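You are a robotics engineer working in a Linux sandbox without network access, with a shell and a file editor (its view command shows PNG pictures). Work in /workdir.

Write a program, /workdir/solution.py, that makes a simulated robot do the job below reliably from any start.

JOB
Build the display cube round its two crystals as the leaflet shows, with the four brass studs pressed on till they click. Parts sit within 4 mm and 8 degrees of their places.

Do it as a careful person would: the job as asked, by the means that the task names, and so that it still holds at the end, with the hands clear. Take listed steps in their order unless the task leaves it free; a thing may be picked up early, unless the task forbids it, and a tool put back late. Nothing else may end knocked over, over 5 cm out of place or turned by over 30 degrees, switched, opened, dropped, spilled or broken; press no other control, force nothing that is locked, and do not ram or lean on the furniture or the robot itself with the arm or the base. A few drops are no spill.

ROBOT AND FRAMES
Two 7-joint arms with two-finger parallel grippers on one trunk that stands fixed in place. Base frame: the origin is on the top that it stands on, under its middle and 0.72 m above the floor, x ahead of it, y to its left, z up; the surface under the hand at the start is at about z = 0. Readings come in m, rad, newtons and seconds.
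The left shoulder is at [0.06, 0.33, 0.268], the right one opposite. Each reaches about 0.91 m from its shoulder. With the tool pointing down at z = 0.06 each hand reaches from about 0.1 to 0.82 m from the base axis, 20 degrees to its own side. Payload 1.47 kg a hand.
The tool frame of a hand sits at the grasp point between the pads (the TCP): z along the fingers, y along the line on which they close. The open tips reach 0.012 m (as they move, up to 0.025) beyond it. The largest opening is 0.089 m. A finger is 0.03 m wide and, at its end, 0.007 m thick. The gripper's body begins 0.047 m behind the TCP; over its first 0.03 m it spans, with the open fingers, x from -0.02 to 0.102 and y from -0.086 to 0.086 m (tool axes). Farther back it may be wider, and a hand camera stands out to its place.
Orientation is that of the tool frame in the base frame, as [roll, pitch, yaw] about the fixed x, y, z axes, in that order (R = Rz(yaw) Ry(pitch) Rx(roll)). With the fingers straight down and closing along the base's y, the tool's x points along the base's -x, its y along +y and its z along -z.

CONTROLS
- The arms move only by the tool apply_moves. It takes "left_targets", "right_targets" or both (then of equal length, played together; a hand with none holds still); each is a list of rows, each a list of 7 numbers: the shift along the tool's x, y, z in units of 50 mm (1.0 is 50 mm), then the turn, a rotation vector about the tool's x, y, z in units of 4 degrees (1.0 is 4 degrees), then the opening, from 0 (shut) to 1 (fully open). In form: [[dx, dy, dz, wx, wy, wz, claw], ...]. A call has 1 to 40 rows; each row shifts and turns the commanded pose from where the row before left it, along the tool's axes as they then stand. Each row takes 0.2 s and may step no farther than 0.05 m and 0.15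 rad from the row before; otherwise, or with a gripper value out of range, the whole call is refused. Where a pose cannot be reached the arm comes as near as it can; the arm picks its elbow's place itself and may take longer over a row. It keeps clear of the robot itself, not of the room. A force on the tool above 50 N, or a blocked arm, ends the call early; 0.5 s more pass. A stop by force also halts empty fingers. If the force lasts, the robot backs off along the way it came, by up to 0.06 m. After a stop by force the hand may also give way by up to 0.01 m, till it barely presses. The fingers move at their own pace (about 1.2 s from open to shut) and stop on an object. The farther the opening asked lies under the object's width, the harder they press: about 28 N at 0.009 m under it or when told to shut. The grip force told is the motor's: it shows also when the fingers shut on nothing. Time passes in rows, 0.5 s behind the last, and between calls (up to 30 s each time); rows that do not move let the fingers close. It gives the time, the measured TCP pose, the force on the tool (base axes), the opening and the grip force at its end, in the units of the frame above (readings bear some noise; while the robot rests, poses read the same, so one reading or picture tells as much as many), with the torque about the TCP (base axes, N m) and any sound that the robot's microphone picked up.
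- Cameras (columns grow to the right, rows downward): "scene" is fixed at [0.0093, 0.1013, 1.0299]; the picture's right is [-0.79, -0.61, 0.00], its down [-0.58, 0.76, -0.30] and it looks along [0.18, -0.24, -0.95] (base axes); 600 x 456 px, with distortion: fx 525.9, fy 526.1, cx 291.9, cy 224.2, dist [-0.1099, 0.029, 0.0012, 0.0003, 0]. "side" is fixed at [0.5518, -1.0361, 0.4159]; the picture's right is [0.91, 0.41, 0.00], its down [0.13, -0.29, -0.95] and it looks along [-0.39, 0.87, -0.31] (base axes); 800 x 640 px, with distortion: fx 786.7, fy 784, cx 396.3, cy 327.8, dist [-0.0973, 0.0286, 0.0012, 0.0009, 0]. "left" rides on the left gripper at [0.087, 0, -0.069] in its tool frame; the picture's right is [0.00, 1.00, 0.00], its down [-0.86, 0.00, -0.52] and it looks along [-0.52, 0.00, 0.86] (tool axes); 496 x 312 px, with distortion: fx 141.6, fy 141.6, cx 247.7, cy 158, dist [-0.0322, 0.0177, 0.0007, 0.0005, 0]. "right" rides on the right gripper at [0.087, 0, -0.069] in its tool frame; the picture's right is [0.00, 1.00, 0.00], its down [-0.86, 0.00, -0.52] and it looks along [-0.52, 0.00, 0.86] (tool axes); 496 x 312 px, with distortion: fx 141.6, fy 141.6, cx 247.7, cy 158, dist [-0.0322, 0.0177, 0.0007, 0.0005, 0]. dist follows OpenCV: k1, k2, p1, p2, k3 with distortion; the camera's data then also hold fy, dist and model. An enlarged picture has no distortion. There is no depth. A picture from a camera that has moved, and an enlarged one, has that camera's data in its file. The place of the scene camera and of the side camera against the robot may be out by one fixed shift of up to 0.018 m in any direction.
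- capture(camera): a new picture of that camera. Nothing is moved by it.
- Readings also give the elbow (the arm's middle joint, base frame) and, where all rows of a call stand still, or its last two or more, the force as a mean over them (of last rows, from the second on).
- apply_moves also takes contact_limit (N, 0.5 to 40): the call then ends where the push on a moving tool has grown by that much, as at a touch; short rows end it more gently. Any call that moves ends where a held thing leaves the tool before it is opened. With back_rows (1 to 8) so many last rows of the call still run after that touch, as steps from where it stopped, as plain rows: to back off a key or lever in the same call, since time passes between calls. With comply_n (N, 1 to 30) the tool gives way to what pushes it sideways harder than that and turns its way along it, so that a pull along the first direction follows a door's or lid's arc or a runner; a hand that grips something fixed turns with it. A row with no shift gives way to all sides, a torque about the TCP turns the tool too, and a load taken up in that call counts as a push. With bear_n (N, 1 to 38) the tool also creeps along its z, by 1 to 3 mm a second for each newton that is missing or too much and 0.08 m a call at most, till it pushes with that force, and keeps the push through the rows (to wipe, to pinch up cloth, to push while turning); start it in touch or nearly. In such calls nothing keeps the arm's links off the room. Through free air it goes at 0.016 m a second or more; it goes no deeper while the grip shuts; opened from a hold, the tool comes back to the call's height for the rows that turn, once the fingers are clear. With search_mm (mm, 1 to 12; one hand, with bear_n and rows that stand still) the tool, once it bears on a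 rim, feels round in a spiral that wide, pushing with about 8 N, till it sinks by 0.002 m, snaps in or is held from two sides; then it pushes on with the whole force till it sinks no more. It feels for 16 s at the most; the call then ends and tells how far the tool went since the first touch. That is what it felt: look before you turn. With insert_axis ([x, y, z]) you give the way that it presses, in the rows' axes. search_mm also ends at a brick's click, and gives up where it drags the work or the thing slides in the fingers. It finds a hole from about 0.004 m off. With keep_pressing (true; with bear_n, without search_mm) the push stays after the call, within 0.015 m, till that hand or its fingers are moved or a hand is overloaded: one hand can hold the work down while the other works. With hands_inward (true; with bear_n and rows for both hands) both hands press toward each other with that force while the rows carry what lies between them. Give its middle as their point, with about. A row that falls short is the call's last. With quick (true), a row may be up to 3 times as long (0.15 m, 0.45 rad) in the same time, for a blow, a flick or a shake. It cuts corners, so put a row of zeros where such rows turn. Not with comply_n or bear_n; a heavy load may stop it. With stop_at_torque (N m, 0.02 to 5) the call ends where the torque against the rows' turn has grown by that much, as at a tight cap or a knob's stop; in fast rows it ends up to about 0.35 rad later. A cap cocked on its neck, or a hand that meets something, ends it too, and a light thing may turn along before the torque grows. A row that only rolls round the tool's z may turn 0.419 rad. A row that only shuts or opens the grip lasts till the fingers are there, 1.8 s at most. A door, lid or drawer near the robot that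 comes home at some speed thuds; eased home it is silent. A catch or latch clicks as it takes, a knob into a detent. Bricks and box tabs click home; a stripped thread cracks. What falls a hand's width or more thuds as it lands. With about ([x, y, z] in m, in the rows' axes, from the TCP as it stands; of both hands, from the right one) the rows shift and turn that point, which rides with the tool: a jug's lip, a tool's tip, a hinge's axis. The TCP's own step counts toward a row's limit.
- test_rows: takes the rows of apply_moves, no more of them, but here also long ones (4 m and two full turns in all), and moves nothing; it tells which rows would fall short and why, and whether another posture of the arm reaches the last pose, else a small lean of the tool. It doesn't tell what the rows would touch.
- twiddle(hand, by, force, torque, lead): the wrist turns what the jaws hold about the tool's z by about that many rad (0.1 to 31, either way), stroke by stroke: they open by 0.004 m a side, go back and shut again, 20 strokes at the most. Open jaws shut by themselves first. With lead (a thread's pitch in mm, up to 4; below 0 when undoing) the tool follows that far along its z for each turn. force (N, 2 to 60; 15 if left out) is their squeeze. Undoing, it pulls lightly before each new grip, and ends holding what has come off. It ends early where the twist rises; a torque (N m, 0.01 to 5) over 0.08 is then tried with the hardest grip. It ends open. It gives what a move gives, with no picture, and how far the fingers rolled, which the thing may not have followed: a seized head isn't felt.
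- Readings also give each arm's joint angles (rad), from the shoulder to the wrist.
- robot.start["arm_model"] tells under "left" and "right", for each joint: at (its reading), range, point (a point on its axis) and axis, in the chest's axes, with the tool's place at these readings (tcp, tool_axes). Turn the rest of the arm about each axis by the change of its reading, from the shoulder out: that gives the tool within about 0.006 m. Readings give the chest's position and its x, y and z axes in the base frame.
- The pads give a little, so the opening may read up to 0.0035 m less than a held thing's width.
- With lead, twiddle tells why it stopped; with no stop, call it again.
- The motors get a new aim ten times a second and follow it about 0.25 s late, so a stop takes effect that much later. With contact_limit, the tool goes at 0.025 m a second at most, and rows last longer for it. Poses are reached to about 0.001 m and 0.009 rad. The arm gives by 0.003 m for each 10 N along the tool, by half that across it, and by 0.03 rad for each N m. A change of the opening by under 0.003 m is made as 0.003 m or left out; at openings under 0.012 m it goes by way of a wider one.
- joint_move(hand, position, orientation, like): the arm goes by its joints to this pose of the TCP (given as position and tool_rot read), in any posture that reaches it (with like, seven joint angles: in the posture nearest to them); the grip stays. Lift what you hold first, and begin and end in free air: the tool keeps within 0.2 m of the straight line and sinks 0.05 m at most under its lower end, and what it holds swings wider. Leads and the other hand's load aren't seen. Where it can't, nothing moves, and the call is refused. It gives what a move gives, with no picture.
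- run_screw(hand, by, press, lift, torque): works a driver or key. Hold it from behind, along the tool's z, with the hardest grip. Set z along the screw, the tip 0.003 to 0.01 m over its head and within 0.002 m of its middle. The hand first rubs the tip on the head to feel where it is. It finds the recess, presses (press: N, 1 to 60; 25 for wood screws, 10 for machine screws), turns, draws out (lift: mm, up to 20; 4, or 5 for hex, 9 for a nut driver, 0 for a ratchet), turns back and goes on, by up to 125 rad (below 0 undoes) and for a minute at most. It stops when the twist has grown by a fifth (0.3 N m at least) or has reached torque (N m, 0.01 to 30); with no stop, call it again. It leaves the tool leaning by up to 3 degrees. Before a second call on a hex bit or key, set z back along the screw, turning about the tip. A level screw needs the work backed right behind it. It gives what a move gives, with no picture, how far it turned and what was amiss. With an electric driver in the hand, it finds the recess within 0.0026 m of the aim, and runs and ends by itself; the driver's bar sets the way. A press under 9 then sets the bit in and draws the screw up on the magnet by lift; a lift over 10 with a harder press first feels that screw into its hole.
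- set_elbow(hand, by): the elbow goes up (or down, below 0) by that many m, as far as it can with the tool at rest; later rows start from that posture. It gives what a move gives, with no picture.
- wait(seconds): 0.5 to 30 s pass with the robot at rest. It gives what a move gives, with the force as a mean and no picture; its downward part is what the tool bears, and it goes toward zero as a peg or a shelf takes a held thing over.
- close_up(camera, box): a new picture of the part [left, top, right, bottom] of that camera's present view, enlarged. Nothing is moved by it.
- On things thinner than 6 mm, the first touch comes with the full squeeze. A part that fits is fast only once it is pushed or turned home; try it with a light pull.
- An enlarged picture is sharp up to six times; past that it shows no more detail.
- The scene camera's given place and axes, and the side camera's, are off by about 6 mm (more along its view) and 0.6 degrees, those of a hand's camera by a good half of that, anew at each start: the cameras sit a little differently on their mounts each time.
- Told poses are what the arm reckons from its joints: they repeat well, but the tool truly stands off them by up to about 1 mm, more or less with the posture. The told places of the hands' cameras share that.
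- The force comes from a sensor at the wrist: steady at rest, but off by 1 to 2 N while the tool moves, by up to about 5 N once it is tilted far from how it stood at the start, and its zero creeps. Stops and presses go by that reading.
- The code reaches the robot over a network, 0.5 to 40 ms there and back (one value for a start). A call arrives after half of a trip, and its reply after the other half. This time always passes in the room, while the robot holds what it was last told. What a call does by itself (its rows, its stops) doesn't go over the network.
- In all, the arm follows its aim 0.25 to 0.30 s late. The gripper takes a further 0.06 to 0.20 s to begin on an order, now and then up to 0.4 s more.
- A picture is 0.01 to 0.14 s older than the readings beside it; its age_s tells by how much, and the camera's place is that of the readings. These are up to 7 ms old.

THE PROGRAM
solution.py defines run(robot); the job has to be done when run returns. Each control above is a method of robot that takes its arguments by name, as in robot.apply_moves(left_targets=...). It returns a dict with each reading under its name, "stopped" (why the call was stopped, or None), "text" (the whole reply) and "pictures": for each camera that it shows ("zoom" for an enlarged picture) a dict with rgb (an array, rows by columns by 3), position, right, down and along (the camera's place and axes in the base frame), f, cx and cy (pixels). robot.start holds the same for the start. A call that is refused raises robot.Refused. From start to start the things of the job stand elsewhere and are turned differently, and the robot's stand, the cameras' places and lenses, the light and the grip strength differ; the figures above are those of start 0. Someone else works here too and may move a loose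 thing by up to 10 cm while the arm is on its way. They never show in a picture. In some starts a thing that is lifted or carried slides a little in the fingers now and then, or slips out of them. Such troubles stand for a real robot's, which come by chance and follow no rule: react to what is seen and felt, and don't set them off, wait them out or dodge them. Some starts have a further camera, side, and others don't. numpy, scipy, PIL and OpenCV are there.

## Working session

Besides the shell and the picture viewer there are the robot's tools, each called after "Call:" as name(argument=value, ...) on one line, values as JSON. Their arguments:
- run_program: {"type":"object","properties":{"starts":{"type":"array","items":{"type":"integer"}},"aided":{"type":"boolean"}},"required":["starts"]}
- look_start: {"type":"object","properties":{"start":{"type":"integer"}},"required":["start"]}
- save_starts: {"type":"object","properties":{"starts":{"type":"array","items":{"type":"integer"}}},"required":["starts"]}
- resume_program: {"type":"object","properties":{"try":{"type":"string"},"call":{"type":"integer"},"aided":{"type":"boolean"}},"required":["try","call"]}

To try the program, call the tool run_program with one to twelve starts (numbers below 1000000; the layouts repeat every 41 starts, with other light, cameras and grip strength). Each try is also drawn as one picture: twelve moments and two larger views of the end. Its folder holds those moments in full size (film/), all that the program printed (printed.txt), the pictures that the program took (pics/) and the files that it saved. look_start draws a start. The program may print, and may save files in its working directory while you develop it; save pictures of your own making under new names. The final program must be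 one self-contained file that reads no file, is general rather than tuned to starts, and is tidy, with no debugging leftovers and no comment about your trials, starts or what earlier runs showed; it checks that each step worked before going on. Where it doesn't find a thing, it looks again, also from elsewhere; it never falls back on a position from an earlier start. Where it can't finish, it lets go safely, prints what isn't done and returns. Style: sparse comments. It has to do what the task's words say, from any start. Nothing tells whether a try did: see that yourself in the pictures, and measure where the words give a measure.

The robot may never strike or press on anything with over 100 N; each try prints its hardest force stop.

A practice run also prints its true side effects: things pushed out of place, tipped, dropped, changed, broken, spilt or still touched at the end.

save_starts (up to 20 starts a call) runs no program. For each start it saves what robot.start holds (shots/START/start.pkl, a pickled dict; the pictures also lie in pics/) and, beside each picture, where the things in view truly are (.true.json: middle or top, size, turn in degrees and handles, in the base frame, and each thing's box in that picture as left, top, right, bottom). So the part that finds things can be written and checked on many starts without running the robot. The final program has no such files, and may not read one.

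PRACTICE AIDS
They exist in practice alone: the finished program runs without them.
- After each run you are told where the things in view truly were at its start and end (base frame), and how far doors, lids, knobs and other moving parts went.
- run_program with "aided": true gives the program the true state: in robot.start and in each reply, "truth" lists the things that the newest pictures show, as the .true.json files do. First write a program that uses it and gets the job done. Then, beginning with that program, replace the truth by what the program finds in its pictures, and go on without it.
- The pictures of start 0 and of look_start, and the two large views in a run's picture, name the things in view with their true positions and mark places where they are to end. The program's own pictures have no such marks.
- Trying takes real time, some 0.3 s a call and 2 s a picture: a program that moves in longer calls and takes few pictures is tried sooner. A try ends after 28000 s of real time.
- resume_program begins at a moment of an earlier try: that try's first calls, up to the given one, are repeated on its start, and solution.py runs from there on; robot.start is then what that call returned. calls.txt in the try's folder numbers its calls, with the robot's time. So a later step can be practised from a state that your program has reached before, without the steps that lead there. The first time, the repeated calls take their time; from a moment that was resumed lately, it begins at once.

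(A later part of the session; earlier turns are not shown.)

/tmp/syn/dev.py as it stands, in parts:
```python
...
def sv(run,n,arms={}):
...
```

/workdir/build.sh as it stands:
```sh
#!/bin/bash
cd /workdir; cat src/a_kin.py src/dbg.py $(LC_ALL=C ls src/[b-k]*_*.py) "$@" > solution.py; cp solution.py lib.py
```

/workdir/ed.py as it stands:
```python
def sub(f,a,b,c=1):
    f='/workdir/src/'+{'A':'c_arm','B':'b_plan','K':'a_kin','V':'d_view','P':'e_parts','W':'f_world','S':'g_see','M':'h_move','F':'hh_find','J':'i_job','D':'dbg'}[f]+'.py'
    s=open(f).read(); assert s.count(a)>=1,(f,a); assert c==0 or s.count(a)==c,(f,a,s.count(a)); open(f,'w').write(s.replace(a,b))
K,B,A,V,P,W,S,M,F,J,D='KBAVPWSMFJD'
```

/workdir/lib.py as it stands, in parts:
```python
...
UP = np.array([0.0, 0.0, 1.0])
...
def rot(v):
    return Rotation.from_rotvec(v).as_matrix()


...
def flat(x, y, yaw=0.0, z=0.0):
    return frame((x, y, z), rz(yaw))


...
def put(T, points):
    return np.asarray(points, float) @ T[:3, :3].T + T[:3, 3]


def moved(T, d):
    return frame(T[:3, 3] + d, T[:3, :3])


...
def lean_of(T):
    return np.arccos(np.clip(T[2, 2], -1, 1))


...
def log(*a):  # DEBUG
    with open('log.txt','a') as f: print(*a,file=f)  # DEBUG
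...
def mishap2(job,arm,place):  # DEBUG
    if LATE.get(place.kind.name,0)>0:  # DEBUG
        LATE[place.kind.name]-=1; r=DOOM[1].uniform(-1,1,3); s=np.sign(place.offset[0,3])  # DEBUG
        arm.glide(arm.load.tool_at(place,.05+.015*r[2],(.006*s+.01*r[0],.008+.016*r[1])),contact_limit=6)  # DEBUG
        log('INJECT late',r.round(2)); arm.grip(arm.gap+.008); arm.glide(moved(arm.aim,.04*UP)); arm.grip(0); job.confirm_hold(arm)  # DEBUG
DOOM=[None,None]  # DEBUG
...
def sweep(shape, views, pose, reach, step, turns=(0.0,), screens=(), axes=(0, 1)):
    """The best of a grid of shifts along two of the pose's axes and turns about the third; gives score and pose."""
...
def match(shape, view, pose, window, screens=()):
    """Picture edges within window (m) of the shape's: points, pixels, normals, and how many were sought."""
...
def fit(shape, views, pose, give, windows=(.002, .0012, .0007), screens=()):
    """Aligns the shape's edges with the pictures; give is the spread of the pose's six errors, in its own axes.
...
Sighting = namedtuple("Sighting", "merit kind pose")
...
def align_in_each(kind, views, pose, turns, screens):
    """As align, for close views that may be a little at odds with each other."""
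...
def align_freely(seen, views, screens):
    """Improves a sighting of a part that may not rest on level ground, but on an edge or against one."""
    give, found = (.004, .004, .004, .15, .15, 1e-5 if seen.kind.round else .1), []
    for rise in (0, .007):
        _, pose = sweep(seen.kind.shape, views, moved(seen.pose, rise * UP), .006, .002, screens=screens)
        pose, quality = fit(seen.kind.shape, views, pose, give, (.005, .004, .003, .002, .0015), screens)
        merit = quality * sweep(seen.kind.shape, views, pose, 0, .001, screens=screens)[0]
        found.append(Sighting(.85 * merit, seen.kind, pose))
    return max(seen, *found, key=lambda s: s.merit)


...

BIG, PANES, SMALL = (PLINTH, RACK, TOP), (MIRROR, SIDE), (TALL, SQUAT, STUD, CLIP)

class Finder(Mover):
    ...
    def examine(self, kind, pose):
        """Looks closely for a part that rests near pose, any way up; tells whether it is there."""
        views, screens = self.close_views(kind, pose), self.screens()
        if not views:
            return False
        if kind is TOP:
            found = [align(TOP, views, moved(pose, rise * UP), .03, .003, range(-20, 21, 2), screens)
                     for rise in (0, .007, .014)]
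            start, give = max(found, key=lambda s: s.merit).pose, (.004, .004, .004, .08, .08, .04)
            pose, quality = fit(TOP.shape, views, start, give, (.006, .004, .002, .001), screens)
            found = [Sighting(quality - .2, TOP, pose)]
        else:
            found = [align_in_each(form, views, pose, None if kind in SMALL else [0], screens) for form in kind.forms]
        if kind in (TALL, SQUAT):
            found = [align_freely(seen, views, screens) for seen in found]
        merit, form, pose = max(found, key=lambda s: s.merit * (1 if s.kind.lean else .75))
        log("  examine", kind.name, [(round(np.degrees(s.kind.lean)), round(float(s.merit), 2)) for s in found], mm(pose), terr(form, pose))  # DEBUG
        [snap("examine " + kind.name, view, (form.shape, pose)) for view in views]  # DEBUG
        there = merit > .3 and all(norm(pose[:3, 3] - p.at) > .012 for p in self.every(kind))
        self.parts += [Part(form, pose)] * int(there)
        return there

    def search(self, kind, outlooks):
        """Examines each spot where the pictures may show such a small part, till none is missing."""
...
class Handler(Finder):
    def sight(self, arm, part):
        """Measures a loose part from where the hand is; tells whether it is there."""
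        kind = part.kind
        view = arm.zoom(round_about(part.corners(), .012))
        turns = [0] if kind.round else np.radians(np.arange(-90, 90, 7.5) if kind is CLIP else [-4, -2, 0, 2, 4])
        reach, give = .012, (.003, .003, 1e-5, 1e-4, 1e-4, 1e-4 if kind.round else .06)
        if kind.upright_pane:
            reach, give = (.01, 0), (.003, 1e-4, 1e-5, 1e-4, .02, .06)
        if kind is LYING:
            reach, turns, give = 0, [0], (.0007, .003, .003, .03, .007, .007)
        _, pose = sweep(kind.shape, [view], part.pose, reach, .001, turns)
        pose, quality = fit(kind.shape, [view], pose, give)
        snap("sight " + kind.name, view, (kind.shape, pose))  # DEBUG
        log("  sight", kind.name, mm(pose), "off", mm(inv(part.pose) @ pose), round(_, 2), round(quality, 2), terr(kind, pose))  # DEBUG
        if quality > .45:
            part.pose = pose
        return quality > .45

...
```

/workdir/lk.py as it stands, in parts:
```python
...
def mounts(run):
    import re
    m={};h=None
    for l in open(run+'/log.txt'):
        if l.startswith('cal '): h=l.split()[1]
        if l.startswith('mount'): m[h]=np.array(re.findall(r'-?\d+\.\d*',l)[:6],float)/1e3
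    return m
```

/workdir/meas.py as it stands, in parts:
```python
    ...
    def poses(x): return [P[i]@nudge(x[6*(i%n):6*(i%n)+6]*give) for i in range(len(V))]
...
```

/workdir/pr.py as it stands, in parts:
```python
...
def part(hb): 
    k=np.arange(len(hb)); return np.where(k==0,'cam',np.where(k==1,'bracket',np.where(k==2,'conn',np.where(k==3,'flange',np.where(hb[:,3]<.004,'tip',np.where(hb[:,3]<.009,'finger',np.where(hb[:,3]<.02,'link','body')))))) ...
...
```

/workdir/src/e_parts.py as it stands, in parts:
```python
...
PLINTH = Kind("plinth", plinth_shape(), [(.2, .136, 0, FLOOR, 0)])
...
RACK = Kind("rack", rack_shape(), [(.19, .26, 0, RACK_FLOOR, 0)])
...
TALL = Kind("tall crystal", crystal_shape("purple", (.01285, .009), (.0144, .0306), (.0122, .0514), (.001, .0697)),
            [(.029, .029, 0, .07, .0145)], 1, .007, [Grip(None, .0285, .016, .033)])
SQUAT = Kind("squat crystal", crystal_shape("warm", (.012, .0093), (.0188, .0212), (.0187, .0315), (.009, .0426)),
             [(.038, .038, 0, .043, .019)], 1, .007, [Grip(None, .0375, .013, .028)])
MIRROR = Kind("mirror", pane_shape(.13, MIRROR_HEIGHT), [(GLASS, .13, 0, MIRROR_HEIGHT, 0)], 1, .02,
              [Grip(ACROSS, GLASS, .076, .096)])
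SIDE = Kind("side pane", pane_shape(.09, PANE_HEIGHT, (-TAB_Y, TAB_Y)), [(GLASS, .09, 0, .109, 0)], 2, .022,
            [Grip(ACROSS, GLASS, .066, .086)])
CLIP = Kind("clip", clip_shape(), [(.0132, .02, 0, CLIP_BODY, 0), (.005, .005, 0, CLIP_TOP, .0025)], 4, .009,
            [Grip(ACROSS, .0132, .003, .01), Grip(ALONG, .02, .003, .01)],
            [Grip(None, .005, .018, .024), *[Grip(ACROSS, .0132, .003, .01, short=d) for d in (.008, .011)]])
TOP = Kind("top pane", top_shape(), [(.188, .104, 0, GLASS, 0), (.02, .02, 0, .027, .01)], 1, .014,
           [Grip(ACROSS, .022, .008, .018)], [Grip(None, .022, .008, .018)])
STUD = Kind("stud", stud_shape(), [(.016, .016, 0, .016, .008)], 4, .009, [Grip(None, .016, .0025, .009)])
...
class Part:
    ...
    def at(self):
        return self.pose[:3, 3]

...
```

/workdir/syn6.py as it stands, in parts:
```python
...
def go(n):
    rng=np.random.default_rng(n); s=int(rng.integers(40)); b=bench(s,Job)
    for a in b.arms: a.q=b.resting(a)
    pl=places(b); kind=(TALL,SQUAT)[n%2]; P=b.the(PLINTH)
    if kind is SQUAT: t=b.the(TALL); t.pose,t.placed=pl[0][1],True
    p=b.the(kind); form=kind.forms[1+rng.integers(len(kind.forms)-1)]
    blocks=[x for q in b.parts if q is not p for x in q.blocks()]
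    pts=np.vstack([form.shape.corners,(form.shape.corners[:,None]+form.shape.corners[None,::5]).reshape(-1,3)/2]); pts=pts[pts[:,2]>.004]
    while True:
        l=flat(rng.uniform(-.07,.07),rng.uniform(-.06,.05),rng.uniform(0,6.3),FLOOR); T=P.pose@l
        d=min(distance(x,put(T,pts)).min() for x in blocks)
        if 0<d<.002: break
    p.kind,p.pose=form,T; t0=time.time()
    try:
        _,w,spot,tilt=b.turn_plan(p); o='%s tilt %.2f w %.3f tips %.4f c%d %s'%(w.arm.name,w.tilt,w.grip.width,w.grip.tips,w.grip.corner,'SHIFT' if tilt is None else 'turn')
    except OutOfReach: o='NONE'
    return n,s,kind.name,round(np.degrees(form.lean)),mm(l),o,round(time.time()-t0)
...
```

```bash
cd /workdir && cat > ex4.py <<'EOF'
from off import *
import re,glob
from multiprocessing import Pool
cases=[]
for d in sorted(sum([glob.glob('runs/'+a) for a in sys.argv[1:]],[])):
    if not glob.glob(d+'/log.txt'): continue
    L=[l for l in open(d+'/log.txt') if re.match(r'  examine (tall|squat)',l)]
    S=sorted(int(f.split('/s')[-1][:3]) for f in glob.glob(d+'/s*examine_*crystal.jpg'))
    if len(S)!=2*len(L): print('skip',d,len(S),len(L)); continue
    for k,l in enumerate(L[:9]): cases.append((d[5:],S[2*k:2*k+2],l))
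def go(c):
    run,ns,l=c; kind=TALL if 'tall' in l else SQUAT
    views=[sv(run,n) for n in ns]; old=views[0].poses[0]; t0=time.time()
    m=re.search(r'(TRUE|OLD)\[(.*)\] t(\d+)',l); ms=re.findall(r'\((\d+), ([\d.]+)\)',l); bl=max(ms,key=lambda m:float(m[1])*(1 if m[0]!='0' else .75))
    of=min(kind.forms,key=lambda f:abs(np.degrees(f.lean)-int(bl[0])))
    tc=put(old,np.array(m[2].split(),float)/1e3+[0,0,of.height/2]) if m else np.zeros(3)
    start=flat(*old[:2,3],0,old[2,3])
    found=[align_in_each(f,views,start,None,()) for f in kind.forms]
    f2=[align_freely(s,views,()) for s in found]
    merit,form,pose=max(f2,key=lambda s:s.merit*(1 if s.kind.lean else .75))
    axis=pose[:3,:3]@rot([0,-form.lean,0])@UP
    c=put(pose,form.shape.corners); ax=c@axis; mid=put(pose,form.shape.solids[1].rings[0].mean(0))+axis*kind.height/2
    return '%s %s %s old %s new %.0f %.2f tilt %.0f true %s %s z %.1f err %s %s %.0fs'%(run,ns[0],kind.name[:4],bl,np.degrees(form.lean),merit,np.degrees(np.arccos(axis[2])),m and m[1],m and m[3],pose[2,3]*1e3,((tc-mid)*1e3).round(),[round(float(s.merit),2) for s in f2],time.time()-t0)
with Pool(2) as P:
    for r in P.imap(go,cases): print(r,flush=True)
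EOF
OMP_NUM_THREADS=1 timeout 570 python3 ex4.py '049*' '047*'
```

```text
047_start14 26 squa old ('131', '0.13') new 131 0.13 tilt 131 true TRUE 180 z 18.0 err [ 26. -10.   1.] [0.03, 0.05, 0.06, 0.13, 0.09] 3s
047_start14 28 squa old ('180', '0.64') new 180 0.64 tilt 180 true TRUE 180 z 18.0 err [-0.  1.  1.] [0.38, 0.17, 0.17, 0.2, 0.64] 3s
047_start2 26 squa old ('73', '0.15') new 0 0.31 tilt 3 true TRUE 74 z 12.9 err [ 3. -2.  2.] [0.31, 0.16, 0.13, 0.1, 0.12] 3s
047_start2 28 squa old ('73', '0.5') new 90 0.52 tilt 76 true TRUE 74 z 20.6 err [-0. -2. -2.] [0.39, 0.5, 0.52, 0.26, 0.19] 3s
047_start20 53 tall old ('0', '0.64') new 0 0.65 tilt 0 true TRUE 0 z 18.0 err [1. 0. 0.] [0.65, 0.07, 0.07, 0.05, 0.06, 0.08] 5s
047_start20 55 squa old ('0', '0.76') new 0 0.71 tilt 0 true TRUE 0 z 18.5 err [ 0. -0.  0.] [0.71, 0.17, 0.21, 0.19, 0.25] 3s
047_start20 92 tall old ('0', '0.61') new 0 0.61 tilt 0 true TRUE 0 z 18.0 err [0. 0. 0.] [0.61, 0.07, 0.07, 0.08, 0.05, 0.09] 6s
047_start20 94 squa old ('0', '0.77') new 0 0.72 tilt 0 true TRUE 0 z 18.5 err [-0.  0. -0.] [0.72, 0.24, 0.21, 0.2, 0.27] 3s
047_start5 26 squa old ('131', '0.07') new 180 0.07 tilt 180 true TRUE 131 z 18.0 err [ 32. -31.   1.] [0.0, 0.05, 0.05, 0.05, 0.07] 3s
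047_start5 28 squa old ('131', '0.57') new 131 0.57 tilt 131 true TRUE 131 z 18.0 err [0. 0. 0.] [0.31, 0.21, 0.26, 0.57, 0.16] 3s
049_start14 20 tall old ('96', '0.03') new 112 0.04 tilt 112 true OLD 0 z 18.0 err [ 22.  -6. 104.] [0.0, 0.04, 0.04, 0.03, 0.04, 0.04] 5s
049_start14 22 tall old ('86', '0.56') new 86 0.56 tilt 86 true TRUE 87 z 0.0 err [0. 1. 0.] [0.04, 0.41, 0.42, 0.56, 0.45, 0.43] 5s
049_start14 24 tall old ('86', '0.62') new 86 0.62 tilt 86 true TRUE 87 z 0.0 err [-1.  1. -1.] [0.03, 0.14, 0.5, 0.62, 0.52, 0.5] 5s
049_start14 29 tall old ('86', '0.54') new 86 0.54 tilt 86 true TRUE 87 z -0.0 err [-0.  2. -1.] [0.04, 0.47, 0.49, 0.54, 0.49, 0.48] 5s
049_start14 34 tall old ('0', '0.6') new 0 0.60 tilt 0 true TRUE 0 z 0.0 err [ 0.  0. -0.] [0.6, 0.1, 0.04, 0.05, 0.04, 0.1] 5s
049_start14 46 squa old ('131', '0.08') new 131 0.08 tilt 131 true OLD 1 z 18.0 err [-5. -1. 52.] [0.0, 0.04, 0.05, 0.08, 0.07] 3s
049_start14 48 squa old ('73', '0.68') new 73 0.68 tilt 73 true TRUE 74 z 0.0 err [-0.  1. -0.] [0.36, 0.68, 0.54, 0.22, 0.18] 3s
049_start14 52 squa old ('73', '0.08') new 73 0.07 tilt 73 true OLD 1 z -0.0 err [-37.  67.  73.] [0.01, 0.07, 0.05, 0.02, 0.02] 3s
049_start14 54 squa old ('73', '0.54') new 73 0.54 tilt 73 true TRUE 75 z -0.0 err [-0.  1. -0.] [0.29, 0.54, 0.49, 0.18, 0.15] 3s
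049_start2 20 tall old ('96', '0.05') new 70 0.47 tilt 87 true TRUE 87 z 13.3 err [-2. -2. -2.] [0.09, 0.3, 0.47, 0.12, 0.12, 0.11] 5s
049_start2 22 tall old ('86', '0.59') new 86 0.59 tilt 86 true TRUE 87 z 18.0 err [-2. -1.  0.] [0.22, 0.44, 0.49, 0.59, 0.51, 0.52] 5s
049_start2 25 tall old ('86', '0.5') new 86 0.50 tilt 86 true TRUE 87 z 18.0 err [-2. -2. -1.] [0.18, 0.34, 0.39, 0.5, 0.4, 0.39] 5s
049_start2 28 tall old ('86', '0.39') new 86 0.39 tilt 86 true TRUE 87 z 18.0 err [-2. -2. -1.] [0.04, 0.13, 0.32, 0.39, 0.33, 0.21] 5s
049_start2 31 tall old ('86', '0.38') new 86 0.38 tilt 86 true TRUE 87 z 18.0 err [-2. -2.  0.] [0.05, 0.28, 0.35, 0.38, 0.34, 0.22] 6s
049_start2 34 tall old ('86', '0.47') new 86 0.47 tilt 86 true TRUE 87 z 18.0 err [-1. -2.  0.] [0.15, 0.24, 0.33, 0.47, 0.43, 0.33] 5s
049_start2 37 tall old ('86', '0.47') new 86 0.47 tilt 86 true TRUE 87 z 18.0 err [-2. -2.  0.] [0.04, 0.43, 0.43, 0.47, 0.43, 0.43] 6s
049_start2 40 tall old ('86', '0.49') new 86 0.49 tilt 86 true TRUE 87 z 18.0 err [-0. -2. -1.] [0.13, 0.29, 0.33, 0.49, 0.41, 0.3] 5s
049_start2 43 tall old ('86', '0.45') new 86 0.45 tilt 86 true TRUE 87 z 18.0 err [-1. -3.  0.] [0.06, 0.14, 0.4, 0.45, 0.39, 0.13] 6s
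049_start20 24 tall old ('86', '0.03') new 0 0.13 tilt 23 true TRUE 65 z 18.1 err [ 9. -7. -6.] [0.13, 0.06, 0.03, 0.03, 0.04, 0.02] 5s
049_start20 26 tall old ('86', '0.16') new 55 0.52 tilt 65 true TRUE 65 z 16.2 err [-0.  0. -2.] [0.17, 0.52, 0.51, 0.48, 0.16, 0.16] 6s
049_start20 28 tall old ('96', '0.03') new 0 0.07 tilt 0 true TRUE 65 z 18.0 err [ 11. -10.  -9.] [0.07, 0.05, 0.04, 0.04, 0.03, 0.04] 5s
049_start28 20 tall old ('96', '0.06') new 0 0.16 tilt 0 true TRUE 68 z 18.0 err [  7.   9. -10.] [0.16, 0.09, 0.1, 0.09, 0.07, 0.07] 5s
049_start28 22 tall old ('86', '0.16') new 70 0.42 tilt 70 true TRUE 68 z 18.0 err [-0. -0.  1.] [0.18, 0.36, 0.42, 0.37, 0.31, 0.12] 5s
049_start28 24 tall old ('86', '0.17') new 70 0.46 tilt 70 true TRUE 68 z 18.0 err [ 1. -1.  1.] [0.06, 0.44, 0.46, 0.43, 0.23, 0.08] 6s
049_start28 26 tall old ('86', '0.14') new 70 0.48 tilt 70 true TRUE 68 z 18.0 err [ 0. -1.  1.] [0.06, 0.45, 0.48, 0.44, 0.25, 0.09] 6s
049_start5 20 tall old ('0', '0.42') new 0 0.47 tilt 0 true TRUE 0 z 26.1 err [ 0.  1. -2.] [0.47, 0.09, 0.06, 0.06, 0.08, 0.08] 6s
049_start5 23 tall old ('0', '0.43') new 0 0.43 tilt 0 true TRUE 0 z 18.0 err [-1.  1.  6.] [0.43, 0.1, 0.05, 0.06, 0.08, 0.09] 6s
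049_start5 33 tall old ('86', '0.12') new 112 0.46 tilt 101 true TRUE 100 z 16.2 err [-0.  1. -1.] [0.08, 0.17, 0.44, 0.45, 0.45, 0.46] 5s
049_start5 35 tall old ('96', '0.48') new 112 0.50 tilt 102 true TRUE 100 z 15.7 err [ 0.  1. -0.] [0.22, 0.15, 0.23, 0.5, 0.49, 0.5] 5s
049_start5 40 tall old ('86', '0.45') new 86 0.45 tilt 86 true TRUE 87 z -0.0 err [1. 1. 0.] [0.04, 0.13, 0.28, 0.45, 0.38, 0.32] 5s
049_start5 45 tall old ('96', '0.03') new 0 0.60 tilt nan true OLD 87 z 0.0 err [  3.   2. -21.] [0.6, 0.11, 0.05, 0.04, 0.03, 0.05] 6s
049_start5 47 tall old ('0', '0.54') new 0 0.54 tilt 0 true TRUE 0 z 0.0 err [ 1.  1. -0.] [0.54, 0.07, 0.04, 0.03, 0.03, 0.05] 5s
049_start5 59 squa old ('131', '0.08') new 131 0.07 tilt 131 true TRUE 74 z 18.0 err [32. -8. -3.] [0.01, 0.05, 0.04, 0.07, 0.07] 3s
049_start5 61 squa old ('73', '0.55') new 73 0.55 tilt 73 true TRUE 74 z 18.0 err [-0.  1. -0.] [0.37, 0.55, 0.48, 0.22, 0.21] 3s
049_start9 20 tall old ('86', '0.09') new 86 0.41 tilt 102 true TRUE 100 z 19.3 err [-1.  1. -0.] [0.06, 0.21, 0.39, 0.41, 0.4, 0.4] 5s
049_start9 22 tall old ('96', '0.47') new 70 0.50 tilt 100 true TRUE 100 z 13.4 err [-0.  2.  0.] [0.04, 0.14, 0.5, 0.49, 0.49, 0.5] 5s
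049_start9 25 tall old ('96', '0.48') new 70 0.48 tilt 99 true TRUE 100 z 13.4 err [-1.  2. -0.] [0.11, 0.13, 0.48, 0.44, 0.48, 0.44] 6s
049_start9 30 tall old ('86', '0.51') new 86 0.51 tilt 86 true TRUE 87 z 0.0 err [-0.  1. -1.] [0.14, 0.35, 0.49, 0.51, 0.43, 0.43] 5s
049_start9 35 tall old ('0', '0.57') new 0 0.57 tilt 0 true TRUE 0 z -0.0 err [-0.  1.  0.] [0.57, 0.11, 0.05, 0.05, 0.05, 0.05] 5s
049_start9 47 squa old ('0', '0.28') new 0 0.65 tilt 2 true TRUE 0 z 26.6 err [-0.  1. -2.] [0.65, 0.18, 0.1, 0.12, 0.2] 3s
049_start9 49 squa old ('0', '0.25') new 0 0.61 tilt 1 true TRUE 0 z 25.8 err [ 0.  1. -1.] [0.61, 0.15, 0.16, 0.09, 0.22] 3s
049_start9 51 squa old ('0', '0.32') new 0 0.64 tilt 2 true TRUE 0 z 26.4 err [-0.  1. -2.] [0.64, 0.19, 0.2, 0.08, 0.21] 3s
049_start9 54 squa old ('0', '0.28') new 0 0.64 tilt 1 true TRUE 0 z 26.3 err [-0.  1. -2.] [0.64, 0.31, 0.18, 0.12, 0.25] 3s/workdir/ex4.py:23: RuntimeWarning: invalid value encountered in arccos
  return '%s %s %s old %s new %.0f %.2f tilt %.0f true %s %s z %.1f err %s %s %.0fs'%(run,ns[0],kind.name[:4],bl,np.degrees(form.lean),merit,np.degrees(np.arccos(axis[2])),m and m[1],m and m[3],pose[2,3]*1e3,((tc-mid)*1e3).round(),[round(float(s.merit),2) for s in f2],time.time()-t0)
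```

```bash
cd /workdir && cat > /tmp/e.py <<'EOF'
from ed import *
sub(S,'''    give, found = (.004, .004, .004, .15, .15, 1e-5 if seen.kind.round else .1), []
    for rise in (0, .007):
        _, pose = sweep(seen.kind.shape, views, moved(seen.pose, rise * UP), .006, .002, screens=screens)
        pose, quality = fit(seen.kind.shape, views, pose, give, (.005, .004, .003, .002, .0015), screens)
        merit = quality * sweep(seen.kind.shape, views, pose, 0, .001, screens=screens)[0]
        found.append(Sighting(.85 * merit, seen.kind, pose))
    return max(seen, *found, key=lambda s: s.merit)
''','''    shape, found = seen.kind.shape, [seen]
    give = (.004, .004, .004, *((.15, .15, 1e-5) if seen.kind.round else (1e-5, .15, .1)))
    for rise in (0, .007):
        _, pose = sweep(shape, views, moved(seen.pose, rise * UP), .006, .002, screens=screens)
        pose, quality = fit(shape, views, pose, give, (.005, .004, .003, .002, .0015), screens)
        if pose[2, 3] > seen.pose[2, 3] - .002:
            merit = quality * sweep(shape, views, pose, 0, .001, screens=screens)[0]
            found.append(Sighting(merit * (.9 - .5 * lean_of(pose)), seen.kind, pose))
    return max(found, key=lambda s: s.merit)
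''')
sub(J,'''        if kind.upright_pane:
            reach, give = (.01, 0)''','''        if kind.base in CRYSTALS and part.at[2] > .005:
            give = (.003, .003, .003, *((.04, .04, 1e-4) if kind.round else (1e-4, .04, .06)))
        if kind.upright_pane:
            reach, give = (.01, 0)''')
sub(F,'''        if kind in (TALL, SQUAT):''','''        if kind in CRYSTALS:''')
sub(F,'''BIG, PANES, SMALL = (PLINTH, RACK, TOP), (MIRROR, SIDE), (TALL, SQUAT, STUD, CLIP)''','''BIG, PANES, CRYSTALS = (PLINTH, RACK, TOP), (MIRROR, SIDE), (TALL, SQUAT)
SMALL = (*CRYSTALS, STUD, CLIP)''')
sub(D,'''r=DOOM[1].uniform(-1,1,3); s=np.sign(place.offset[0,3])''','''r=DOOM[1].uniform(-1,1,3)''')
sub(D,'''(.006*s+.01*r[0],.008+.016*r[1])''','''(.008*r[0],.002+.01*r[1])''')
EOF
python3 /tmp/e.py && ./build.sh && sed -i 's/np.arccos(axis\[2\])/np.arccos(min(axis[2],1))/' ex4.py && OMP_NUM_THREADS=1 timeout 570 python3 ex4.py '049_start2[08]' '049_start[59]' '047_start2' | cut -c1-150; sed -i "s/tips %.4f c%d %s'/tips %.4f c%d r%.1f %s'/; s/w.grip.corner,'SHIFT'/w.grip.corner,w.grip.roll,'SHIFT'/" syn6.py; OMP_NUM_THREADS=1 timeout 400 python3 syn6.py 0 50 | grep -v turn
```

```text
047_start2 26 squa old ('73', '0.15') new 0 0.32 tilt 3 true TRUE 74 z 12.9 err [ 3. -2.  2.] [0.32, 0.16, 0.13, 0.1, 0.11] 3s
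047_start2 28 squa old ('73', '0.5') new 73 0.52 tilt 75 true TRUE 74 z 19.6 err [-0. -2. -2.] [0.32, 0.52, 0.48, 0.26, 0.19] 3s
049_start20 24 tall old ('86', '0.03') new 0 0.11 tilt 23 true TRUE 65 z 18.1 err [ 9. -7. -6.] [0.11, 0.06, 0.03, 0.03, 0.06, 0.02] 5s
049_start20 26 tall old ('86', '0.16') new 70 0.52 tilt 66 true TRUE 65 z 21.6 err [-1.  0. -1.] [0.15, 0.49, 0.52, 0.42, 0.17, 0.17] 5s
049_start20 28 tall old ('96', '0.03') new 0 0.07 tilt 0 true TRUE 65 z 18.0 err [ 11. -10.  -9.] [0.07, 0.05, 0.03, 0.04, 0.03, 0.04] 5s
049_start28 20 tall old ('96', '0.06') new 0 0.16 tilt 0 true TRUE 68 z 18.0 err [  7.   9. -10.] [0.16, 0.09, 0.1, 0.09, 0.07, 0.07] 5s
049_start28 22 tall old ('86', '0.16') new 70 0.42 tilt 70 true TRUE 68 z 18.0 err [-0. -0.  1.] [0.18, 0.21, 0.42, 0.32, 0.27, 0.12] 5s
049_start28 24 tall old ('86', '0.17') new 70 0.46 tilt 70 true TRUE 68 z 18.0 err [ 1. -1.  1.] [0.06, 0.3, 0.46, 0.38, 0.2, 0.08] 5s
049_start28 26 tall old ('86', '0.14') new 70 0.48 tilt 70 true TRUE 68 z 18.0 err [ 0. -1.  1.] [0.06, 0.3, 0.48, 0.42, 0.3, 0.09] 5s
049_start5 20 tall old ('0', '0.42') new 0 0.49 tilt 0 true TRUE 0 z 26.1 err [ 0.  1. -2.] [0.49, 0.09, 0.06, 0.06, 0.08, 0.08] 5s
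049_start5 23 tall old ('0', '0.43') new 0 0.43 tilt 0 true TRUE 0 z 18.0 err [-1.  1.  6.] [0.43, 0.1, 0.05, 0.06, 0.08, 0.09] 5s
049_start5 33 tall old ('86', '0.12') new 96 0.45 tilt 101 true TRUE 100 z 19.9 err [-0.  1. -1.] [0.08, 0.17, 0.19, 0.4, 0.45, 0.42] 5s
049_start5 35 tall old ('96', '0.48') new 96 0.50 tilt 101 true TRUE 100 z 19.6 err [ 0.  1. -0.] [0.12, 0.15, 0.2, 0.45, 0.5, 0.39] 5s
049_start5 40 tall old ('86', '0.45') new 86 0.45 tilt 86 true TRUE 87 z -0.0 err [1. 1. 0.] [0.04, 0.11, 0.28, 0.45, 0.36, 0.24] 5s
049_start5 45 tall old ('96', '0.03') new 0 0.60 tilt 0 true OLD 87 z 0.0 err [  3.   2. -21.] [0.6, 0.11, 0.05, 0.04, 0.03, 0.05] 5s
049_start5 47 tall old ('0', '0.54') new 0 0.54 tilt 0 true TRUE 0 z 0.0 err [ 1.  1. -0.] [0.54, 0.07, 0.04, 0.03, 0.03, 0.05] 5s
049_start5 59 squa old ('131', '0.08') new 131 0.07 tilt 131 true TRUE 74 z 18.0 err [32. -8. -3.] [0.02, 0.05, 0.04, 0.07, 0.07] 3s
049_start5 61 squa old ('73', '0.55') new 73 0.55 tilt 73 true TRUE 74 z 18.0 err [-0.  1. -0.] [0.33, 0.55, 0.43, 0.22, 0.21] 3s
049_start9 20 tall old ('86', '0.09') new 96 0.40 tilt 102 true TRUE 100 z 20.3 err [-1.  2. -1.] [0.06, 0.21, 0.17, 0.36, 0.4, 0.38] 5s
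049_start9 22 tall old ('96', '0.47') new 96 0.50 tilt 101 true TRUE 100 z 19.4 err [-0.  2. -0.] [0.04, 0.14, 0.2, 0.46, 0.5, 0.23] 5s
049_start9 25 tall old ('96', '0.48') new 96 0.48 tilt 96 true TRUE 100 z 18.0 err [-1.  1.  1.] [0.11, 0.13, 0.2, 0.4, 0.48, 0.43] 5s
049_start9 30 tall old ('86', '0.51') new 86 0.51 tilt 86 true TRUE 87 z 0.0 err [-0.  1. -1.] [0.07, 0.14, 0.22, 0.51, 0.42, 0.35] 5s
049_start9 35 tall old ('0', '0.57') new 0 0.57 tilt 0 true TRUE 0 z -0.0 err [-0.  1.  0.] [0.57, 0.11, 0.05, 0.05, 0.05, 0.05] 5s
049_start9 47 squa old ('0', '0.28') new 0 0.67 tilt 2 true TRUE 0 z 26.6 err [-0.  1. -2.] [0.67, 0.19, 0.1, 0.12, 0.2] 3s
049_start9 49 squa old ('0', '0.25') new 0 0.64 tilt 1 true TRUE 0 z 25.8 err [ 0.  1. -1.] [0.64, 0.15, 0.15, 0.08, 0.22] 3s
049_start9 51 squa old ('0', '0.32') new 0 0.66 tilt 2 true TRUE 0 z 26.4 err [-0.  1. -2.] [0.66, 0.17, 0.19, 0.08, 0.19] 3s
049_start9 54 squa old ('0', '0.28') new 0 0.66 tilt 1 true TRUE 0 z 26.3 err [-0.  1. -2.] [0.66, 0.25, 0.15, 0.12, 0.24] 3s
1 18 squat crystal 131 [19.5 28.6 18.0 | 0.0 0.0 -12.2] left tilt -0.20 w 0.038 tips 0.0235 c0 r0.0 SHIFT 4
2 33 tall crystal 70 [20.2 -15.3 18.0 | 0.0 0.0 -173.5] left tilt 0.00 w 0.029 tips 0.0260 c0 r0.3 SHIFT 3
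3 32 squat crystal 73 [33.8 19.4 18.0 | 0.0 0.0 78.9] left tilt 0.00 w 0.038 tips 0.0226 c0 r0.3 SHIFT 3
4 29 tall crystal 112 [-5.6 -20.2 18.0 | 0.0 0.0 61.6] left tilt 0.00 w 0.029 tips 0.0090 c0 r0.0 SHIFT 3
6 17 tall crystal 86 [-16.1 -33.8 18.0 | 0.0 0.0 14.6] left tilt 0.00 w 0.029 tips 0.0090 c0 r0.0 SHIFT 3
7 37 squat crystal 131 [-11.4 29.7 18.0 | 0.0 0.0 5.2] left tilt -0.20 w 0.038 tips 0.0235 c1 r0.0 SHIFT 4
8 28 tall crystal 70 [16.3 -10.3 18.0 | 0.0 0.0 -140.8] right tilt 0.00 w 0.029 tips 0.0090 c0 r0.0 SHIFT 3
10 31 tall crystal 112 [35.5 31.0 18.0 | 0.0 0.0 -23.1] right tilt 0.00 w 0.029 tips 0.0235 c0 r0.0 SHIFT 3
12 24 tall crystal 70 [-11.3 -24.4 18.0 | 0.0 0.0 61.5] right tilt 0.00 w 0.029 tips 0.0090 c0 r0.0 SHIFT 3
13 35 squat crystal 180 [49.7 29.2 18.0 | 0.0 0.0 94.4] right tilt 0.00 w 0.038 tips 0.0235 c0 r0.0 SHIFT 4
14 6 tall crystal 112 [-19.5 17.3 18.0 | 0.0 0.0 -49.5] left tilt 0.00 w 0.029 tips 0.0235 c0 r0.0 SHIFT 3
15 37 squat crystal 131 [-3.5 12.7 18.0 | 0.0 0.0 74.1] left tilt -0.20 w 0.038 tips 0.0207 c0 r0.3 SHIFT 3
18 35 tall crystal 70 [-26.1 21.0 18.0 | 0.0 0.0 -32.5] right tilt 0.00 w 0.029 tips 0.0260 c0 r0.3 SHIFT 3
19 23 squat crystal 90 [-55.6 -52.8 18.0 | 0.0 0.0 16.4] right tilt -0.20 w 0.038 tips 0.0218 c0 r0.3 SHIFT 4
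20 35 tall crystal 70 [-42.2 -1.8 18.0 | 0.0 0.0 128.6] right tilt 0.00 w 0.029 tips 0.0260 c0 r0.3 SHIFT 3
22 30 tall crystal 70 [50.2 19.8 18.0 | 0.0 0.0 151.4] left tilt 0.00 w 0.029 tips 0.0260 c0 r0.3 SHIFT 3
23 1 squat crystal 131 [5.6 15.2 18.0 | 0.0 0.0 -134.5] left tilt 0.00 w 0.038 tips 0.0207 c0 r0.3 SHIFT 3
25 20 squat crystal 73 [-52.7 -50.9 18.0 | 0.0 0.0 -21.6] right tilt 0.65 w 0.038 tips 0.0226 c0 r0.3 SHIFT 4
27 0 squat crystal 131 [49.7 -35.4 18.0 | 0.0 0.0 32.3] right tilt 0.00 w 0.038 tips 0.0235 c0 r0.0 SHIFT 4
28 26 tall crystal 112 [30.3 -36.8 18.0 | 0.0 0.0 147.5] right tilt -0.20 w 0.029 tips 0.0090 c0 r0.0 SHIFT 4
29 37 squat crystal 73 [27.5 -38.0 18.0 | 0.0 0.0 -19.3] left tilt 0.00 w 0.038 tips 0.0090 c0 r0.0 SHIFT 3
30 4 tall crystal 70 [-11.9 -11.3 18.0 | 0.0 0.0 62.7] right tilt -0.20 w 0.029 tips 0.0090 c0 r0.0 SHIFT 4
32 35 tall crystal 55 [43.2 18.9 18.0 | 0.0 0.0 -47.7] right tilt 0.00 w 0.029 tips 0.0322 c0 r0.3 SHIFT 3
33 35 squat crystal 90 [-13.6 -38.3 18.0 | 0.0 0.0 -90.0] right tilt 0.00 w 0.038 tips 0.0218 c0 r0.3 SHIFT 3
34 2 tall crystal 55 [-45.0 35.5 18.0 | 0.0 0.0 0.8] right tilt 0.00 w 0.029 tips 0.0322 c0 r0.3 SHIFT 3
35 4 squat crystal 90 [43.8 -42.1 18.0 | 0.0 0.0 -6.6] right tilt 0.00 w 0.038 tips 0.0218 c0 r0.3 SHIFT 4
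36 15 tall crystal 55 [-44.8 -11.4 18.0 | 0.0 0.0 -99.4] left tilt 0.00 w 0.029 tips 0.0322 c0 r0.3 SHIFT 3
37 6 squat crystal 131 [40.3 21.7 18.0 | 0.0 0.0 11.8] left tilt 0.00 w 0.038 tips 0.0235 c0 r0.0 SHIFT 3
38 9 tall crystal 86 [60.6 -55.7 18.0 | 0.0 0.0 -58.6] left tilt 0.00 w 0.073 tips 0.0090 c0 r0.0 SHIFT 3
39 39 squat crystal 131 [11.1 27.0 18.0 | 0.0 0.0 54.5] left tilt 0.00 w 0.038 tips 0.0207 c0 r0.3 SHIFT 3
40 22 tall crystal 96 [-54.3 -48.1 18.0 | 0.0 0.0 -130.0] left tilt 0.00 w 0.073 tips 0.0090 c0 r0.0 SHIFT 3
41 26 squat crystal 180 [-38.1 -42.0 18.0 | 0.0 0.0 -43.0] right tilt 0.00 w 0.038 tips 0.0196 c0 r0.3 SHIFT 4
42 3 tall crystal 96 [-3.4 -35.0 18.0 | 0.0 0.0 -118.2] right tilt 0.20 w 0.029 tips 0.0090 c0 r0.0 SHIFT 3
44 26 tall crystal 55 [-57.8 0.1 18.0 | 0.0 0.0 73.4] left tilt 0.00 w 0.029 tips 0.0322 c0 r0.3 SHIFT 3
45 36 squat crystal 131 [-28.5 -51.6 18.0 | 0.0 0.0 84.2] right tilt 0.00 w 0.038 tips 0.0207 c0 r0.3 SHIFT 4
46 20 tall crystal 112 [-3.0 -4.9 18.0 | 0.0 0.0 -114.2] left tilt 0.00 w 0.029 tips 0.0090 c0 r0.0 SHIFT 3
47 3 squat crystal 131 [-45.8 23.0 18.0 | 0.0 0.0 174.8] left tilt -0.50 w 0.038 tips 0.0235 c1 r0.0 SHIFT 4
48 5 tall crystal 70 [26.6 3.8 18.0 | 0.0 0.0 74.0] right tilt 0.00 w 0.029 tips 0.0260 c0 r0.3 SHIFT 3
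49 1 squat crystal 90 [5.8 8.2 18.0 | 0.0 0.0 153.2] left tilt 0.00 w 0.038 tips 0.0218 c1 r0.3 SHIFT 4
```

```bash
cd /workdir && cat > /tmp/e.py <<'EOF'
from ed import *
sub(S,'''            found.append(Sighting(merit * (.9 - .5 * lean_of(pose)), seen.kind, pose))''','''            found.append(Sighting(merit * (.9 - .15 * seen.kind.round - .5 * lean_of(pose)), seen.kind, pose))''')
sub(D,'''.05+.015*r[2],(.008*r[0],.002+.01*r[1])''','''.06+.025*r[2],(.009*r[0],.003+.011*r[1])''')
EOF
python3 /tmp/e.py && ./build.sh
```

```text
(no output)
```

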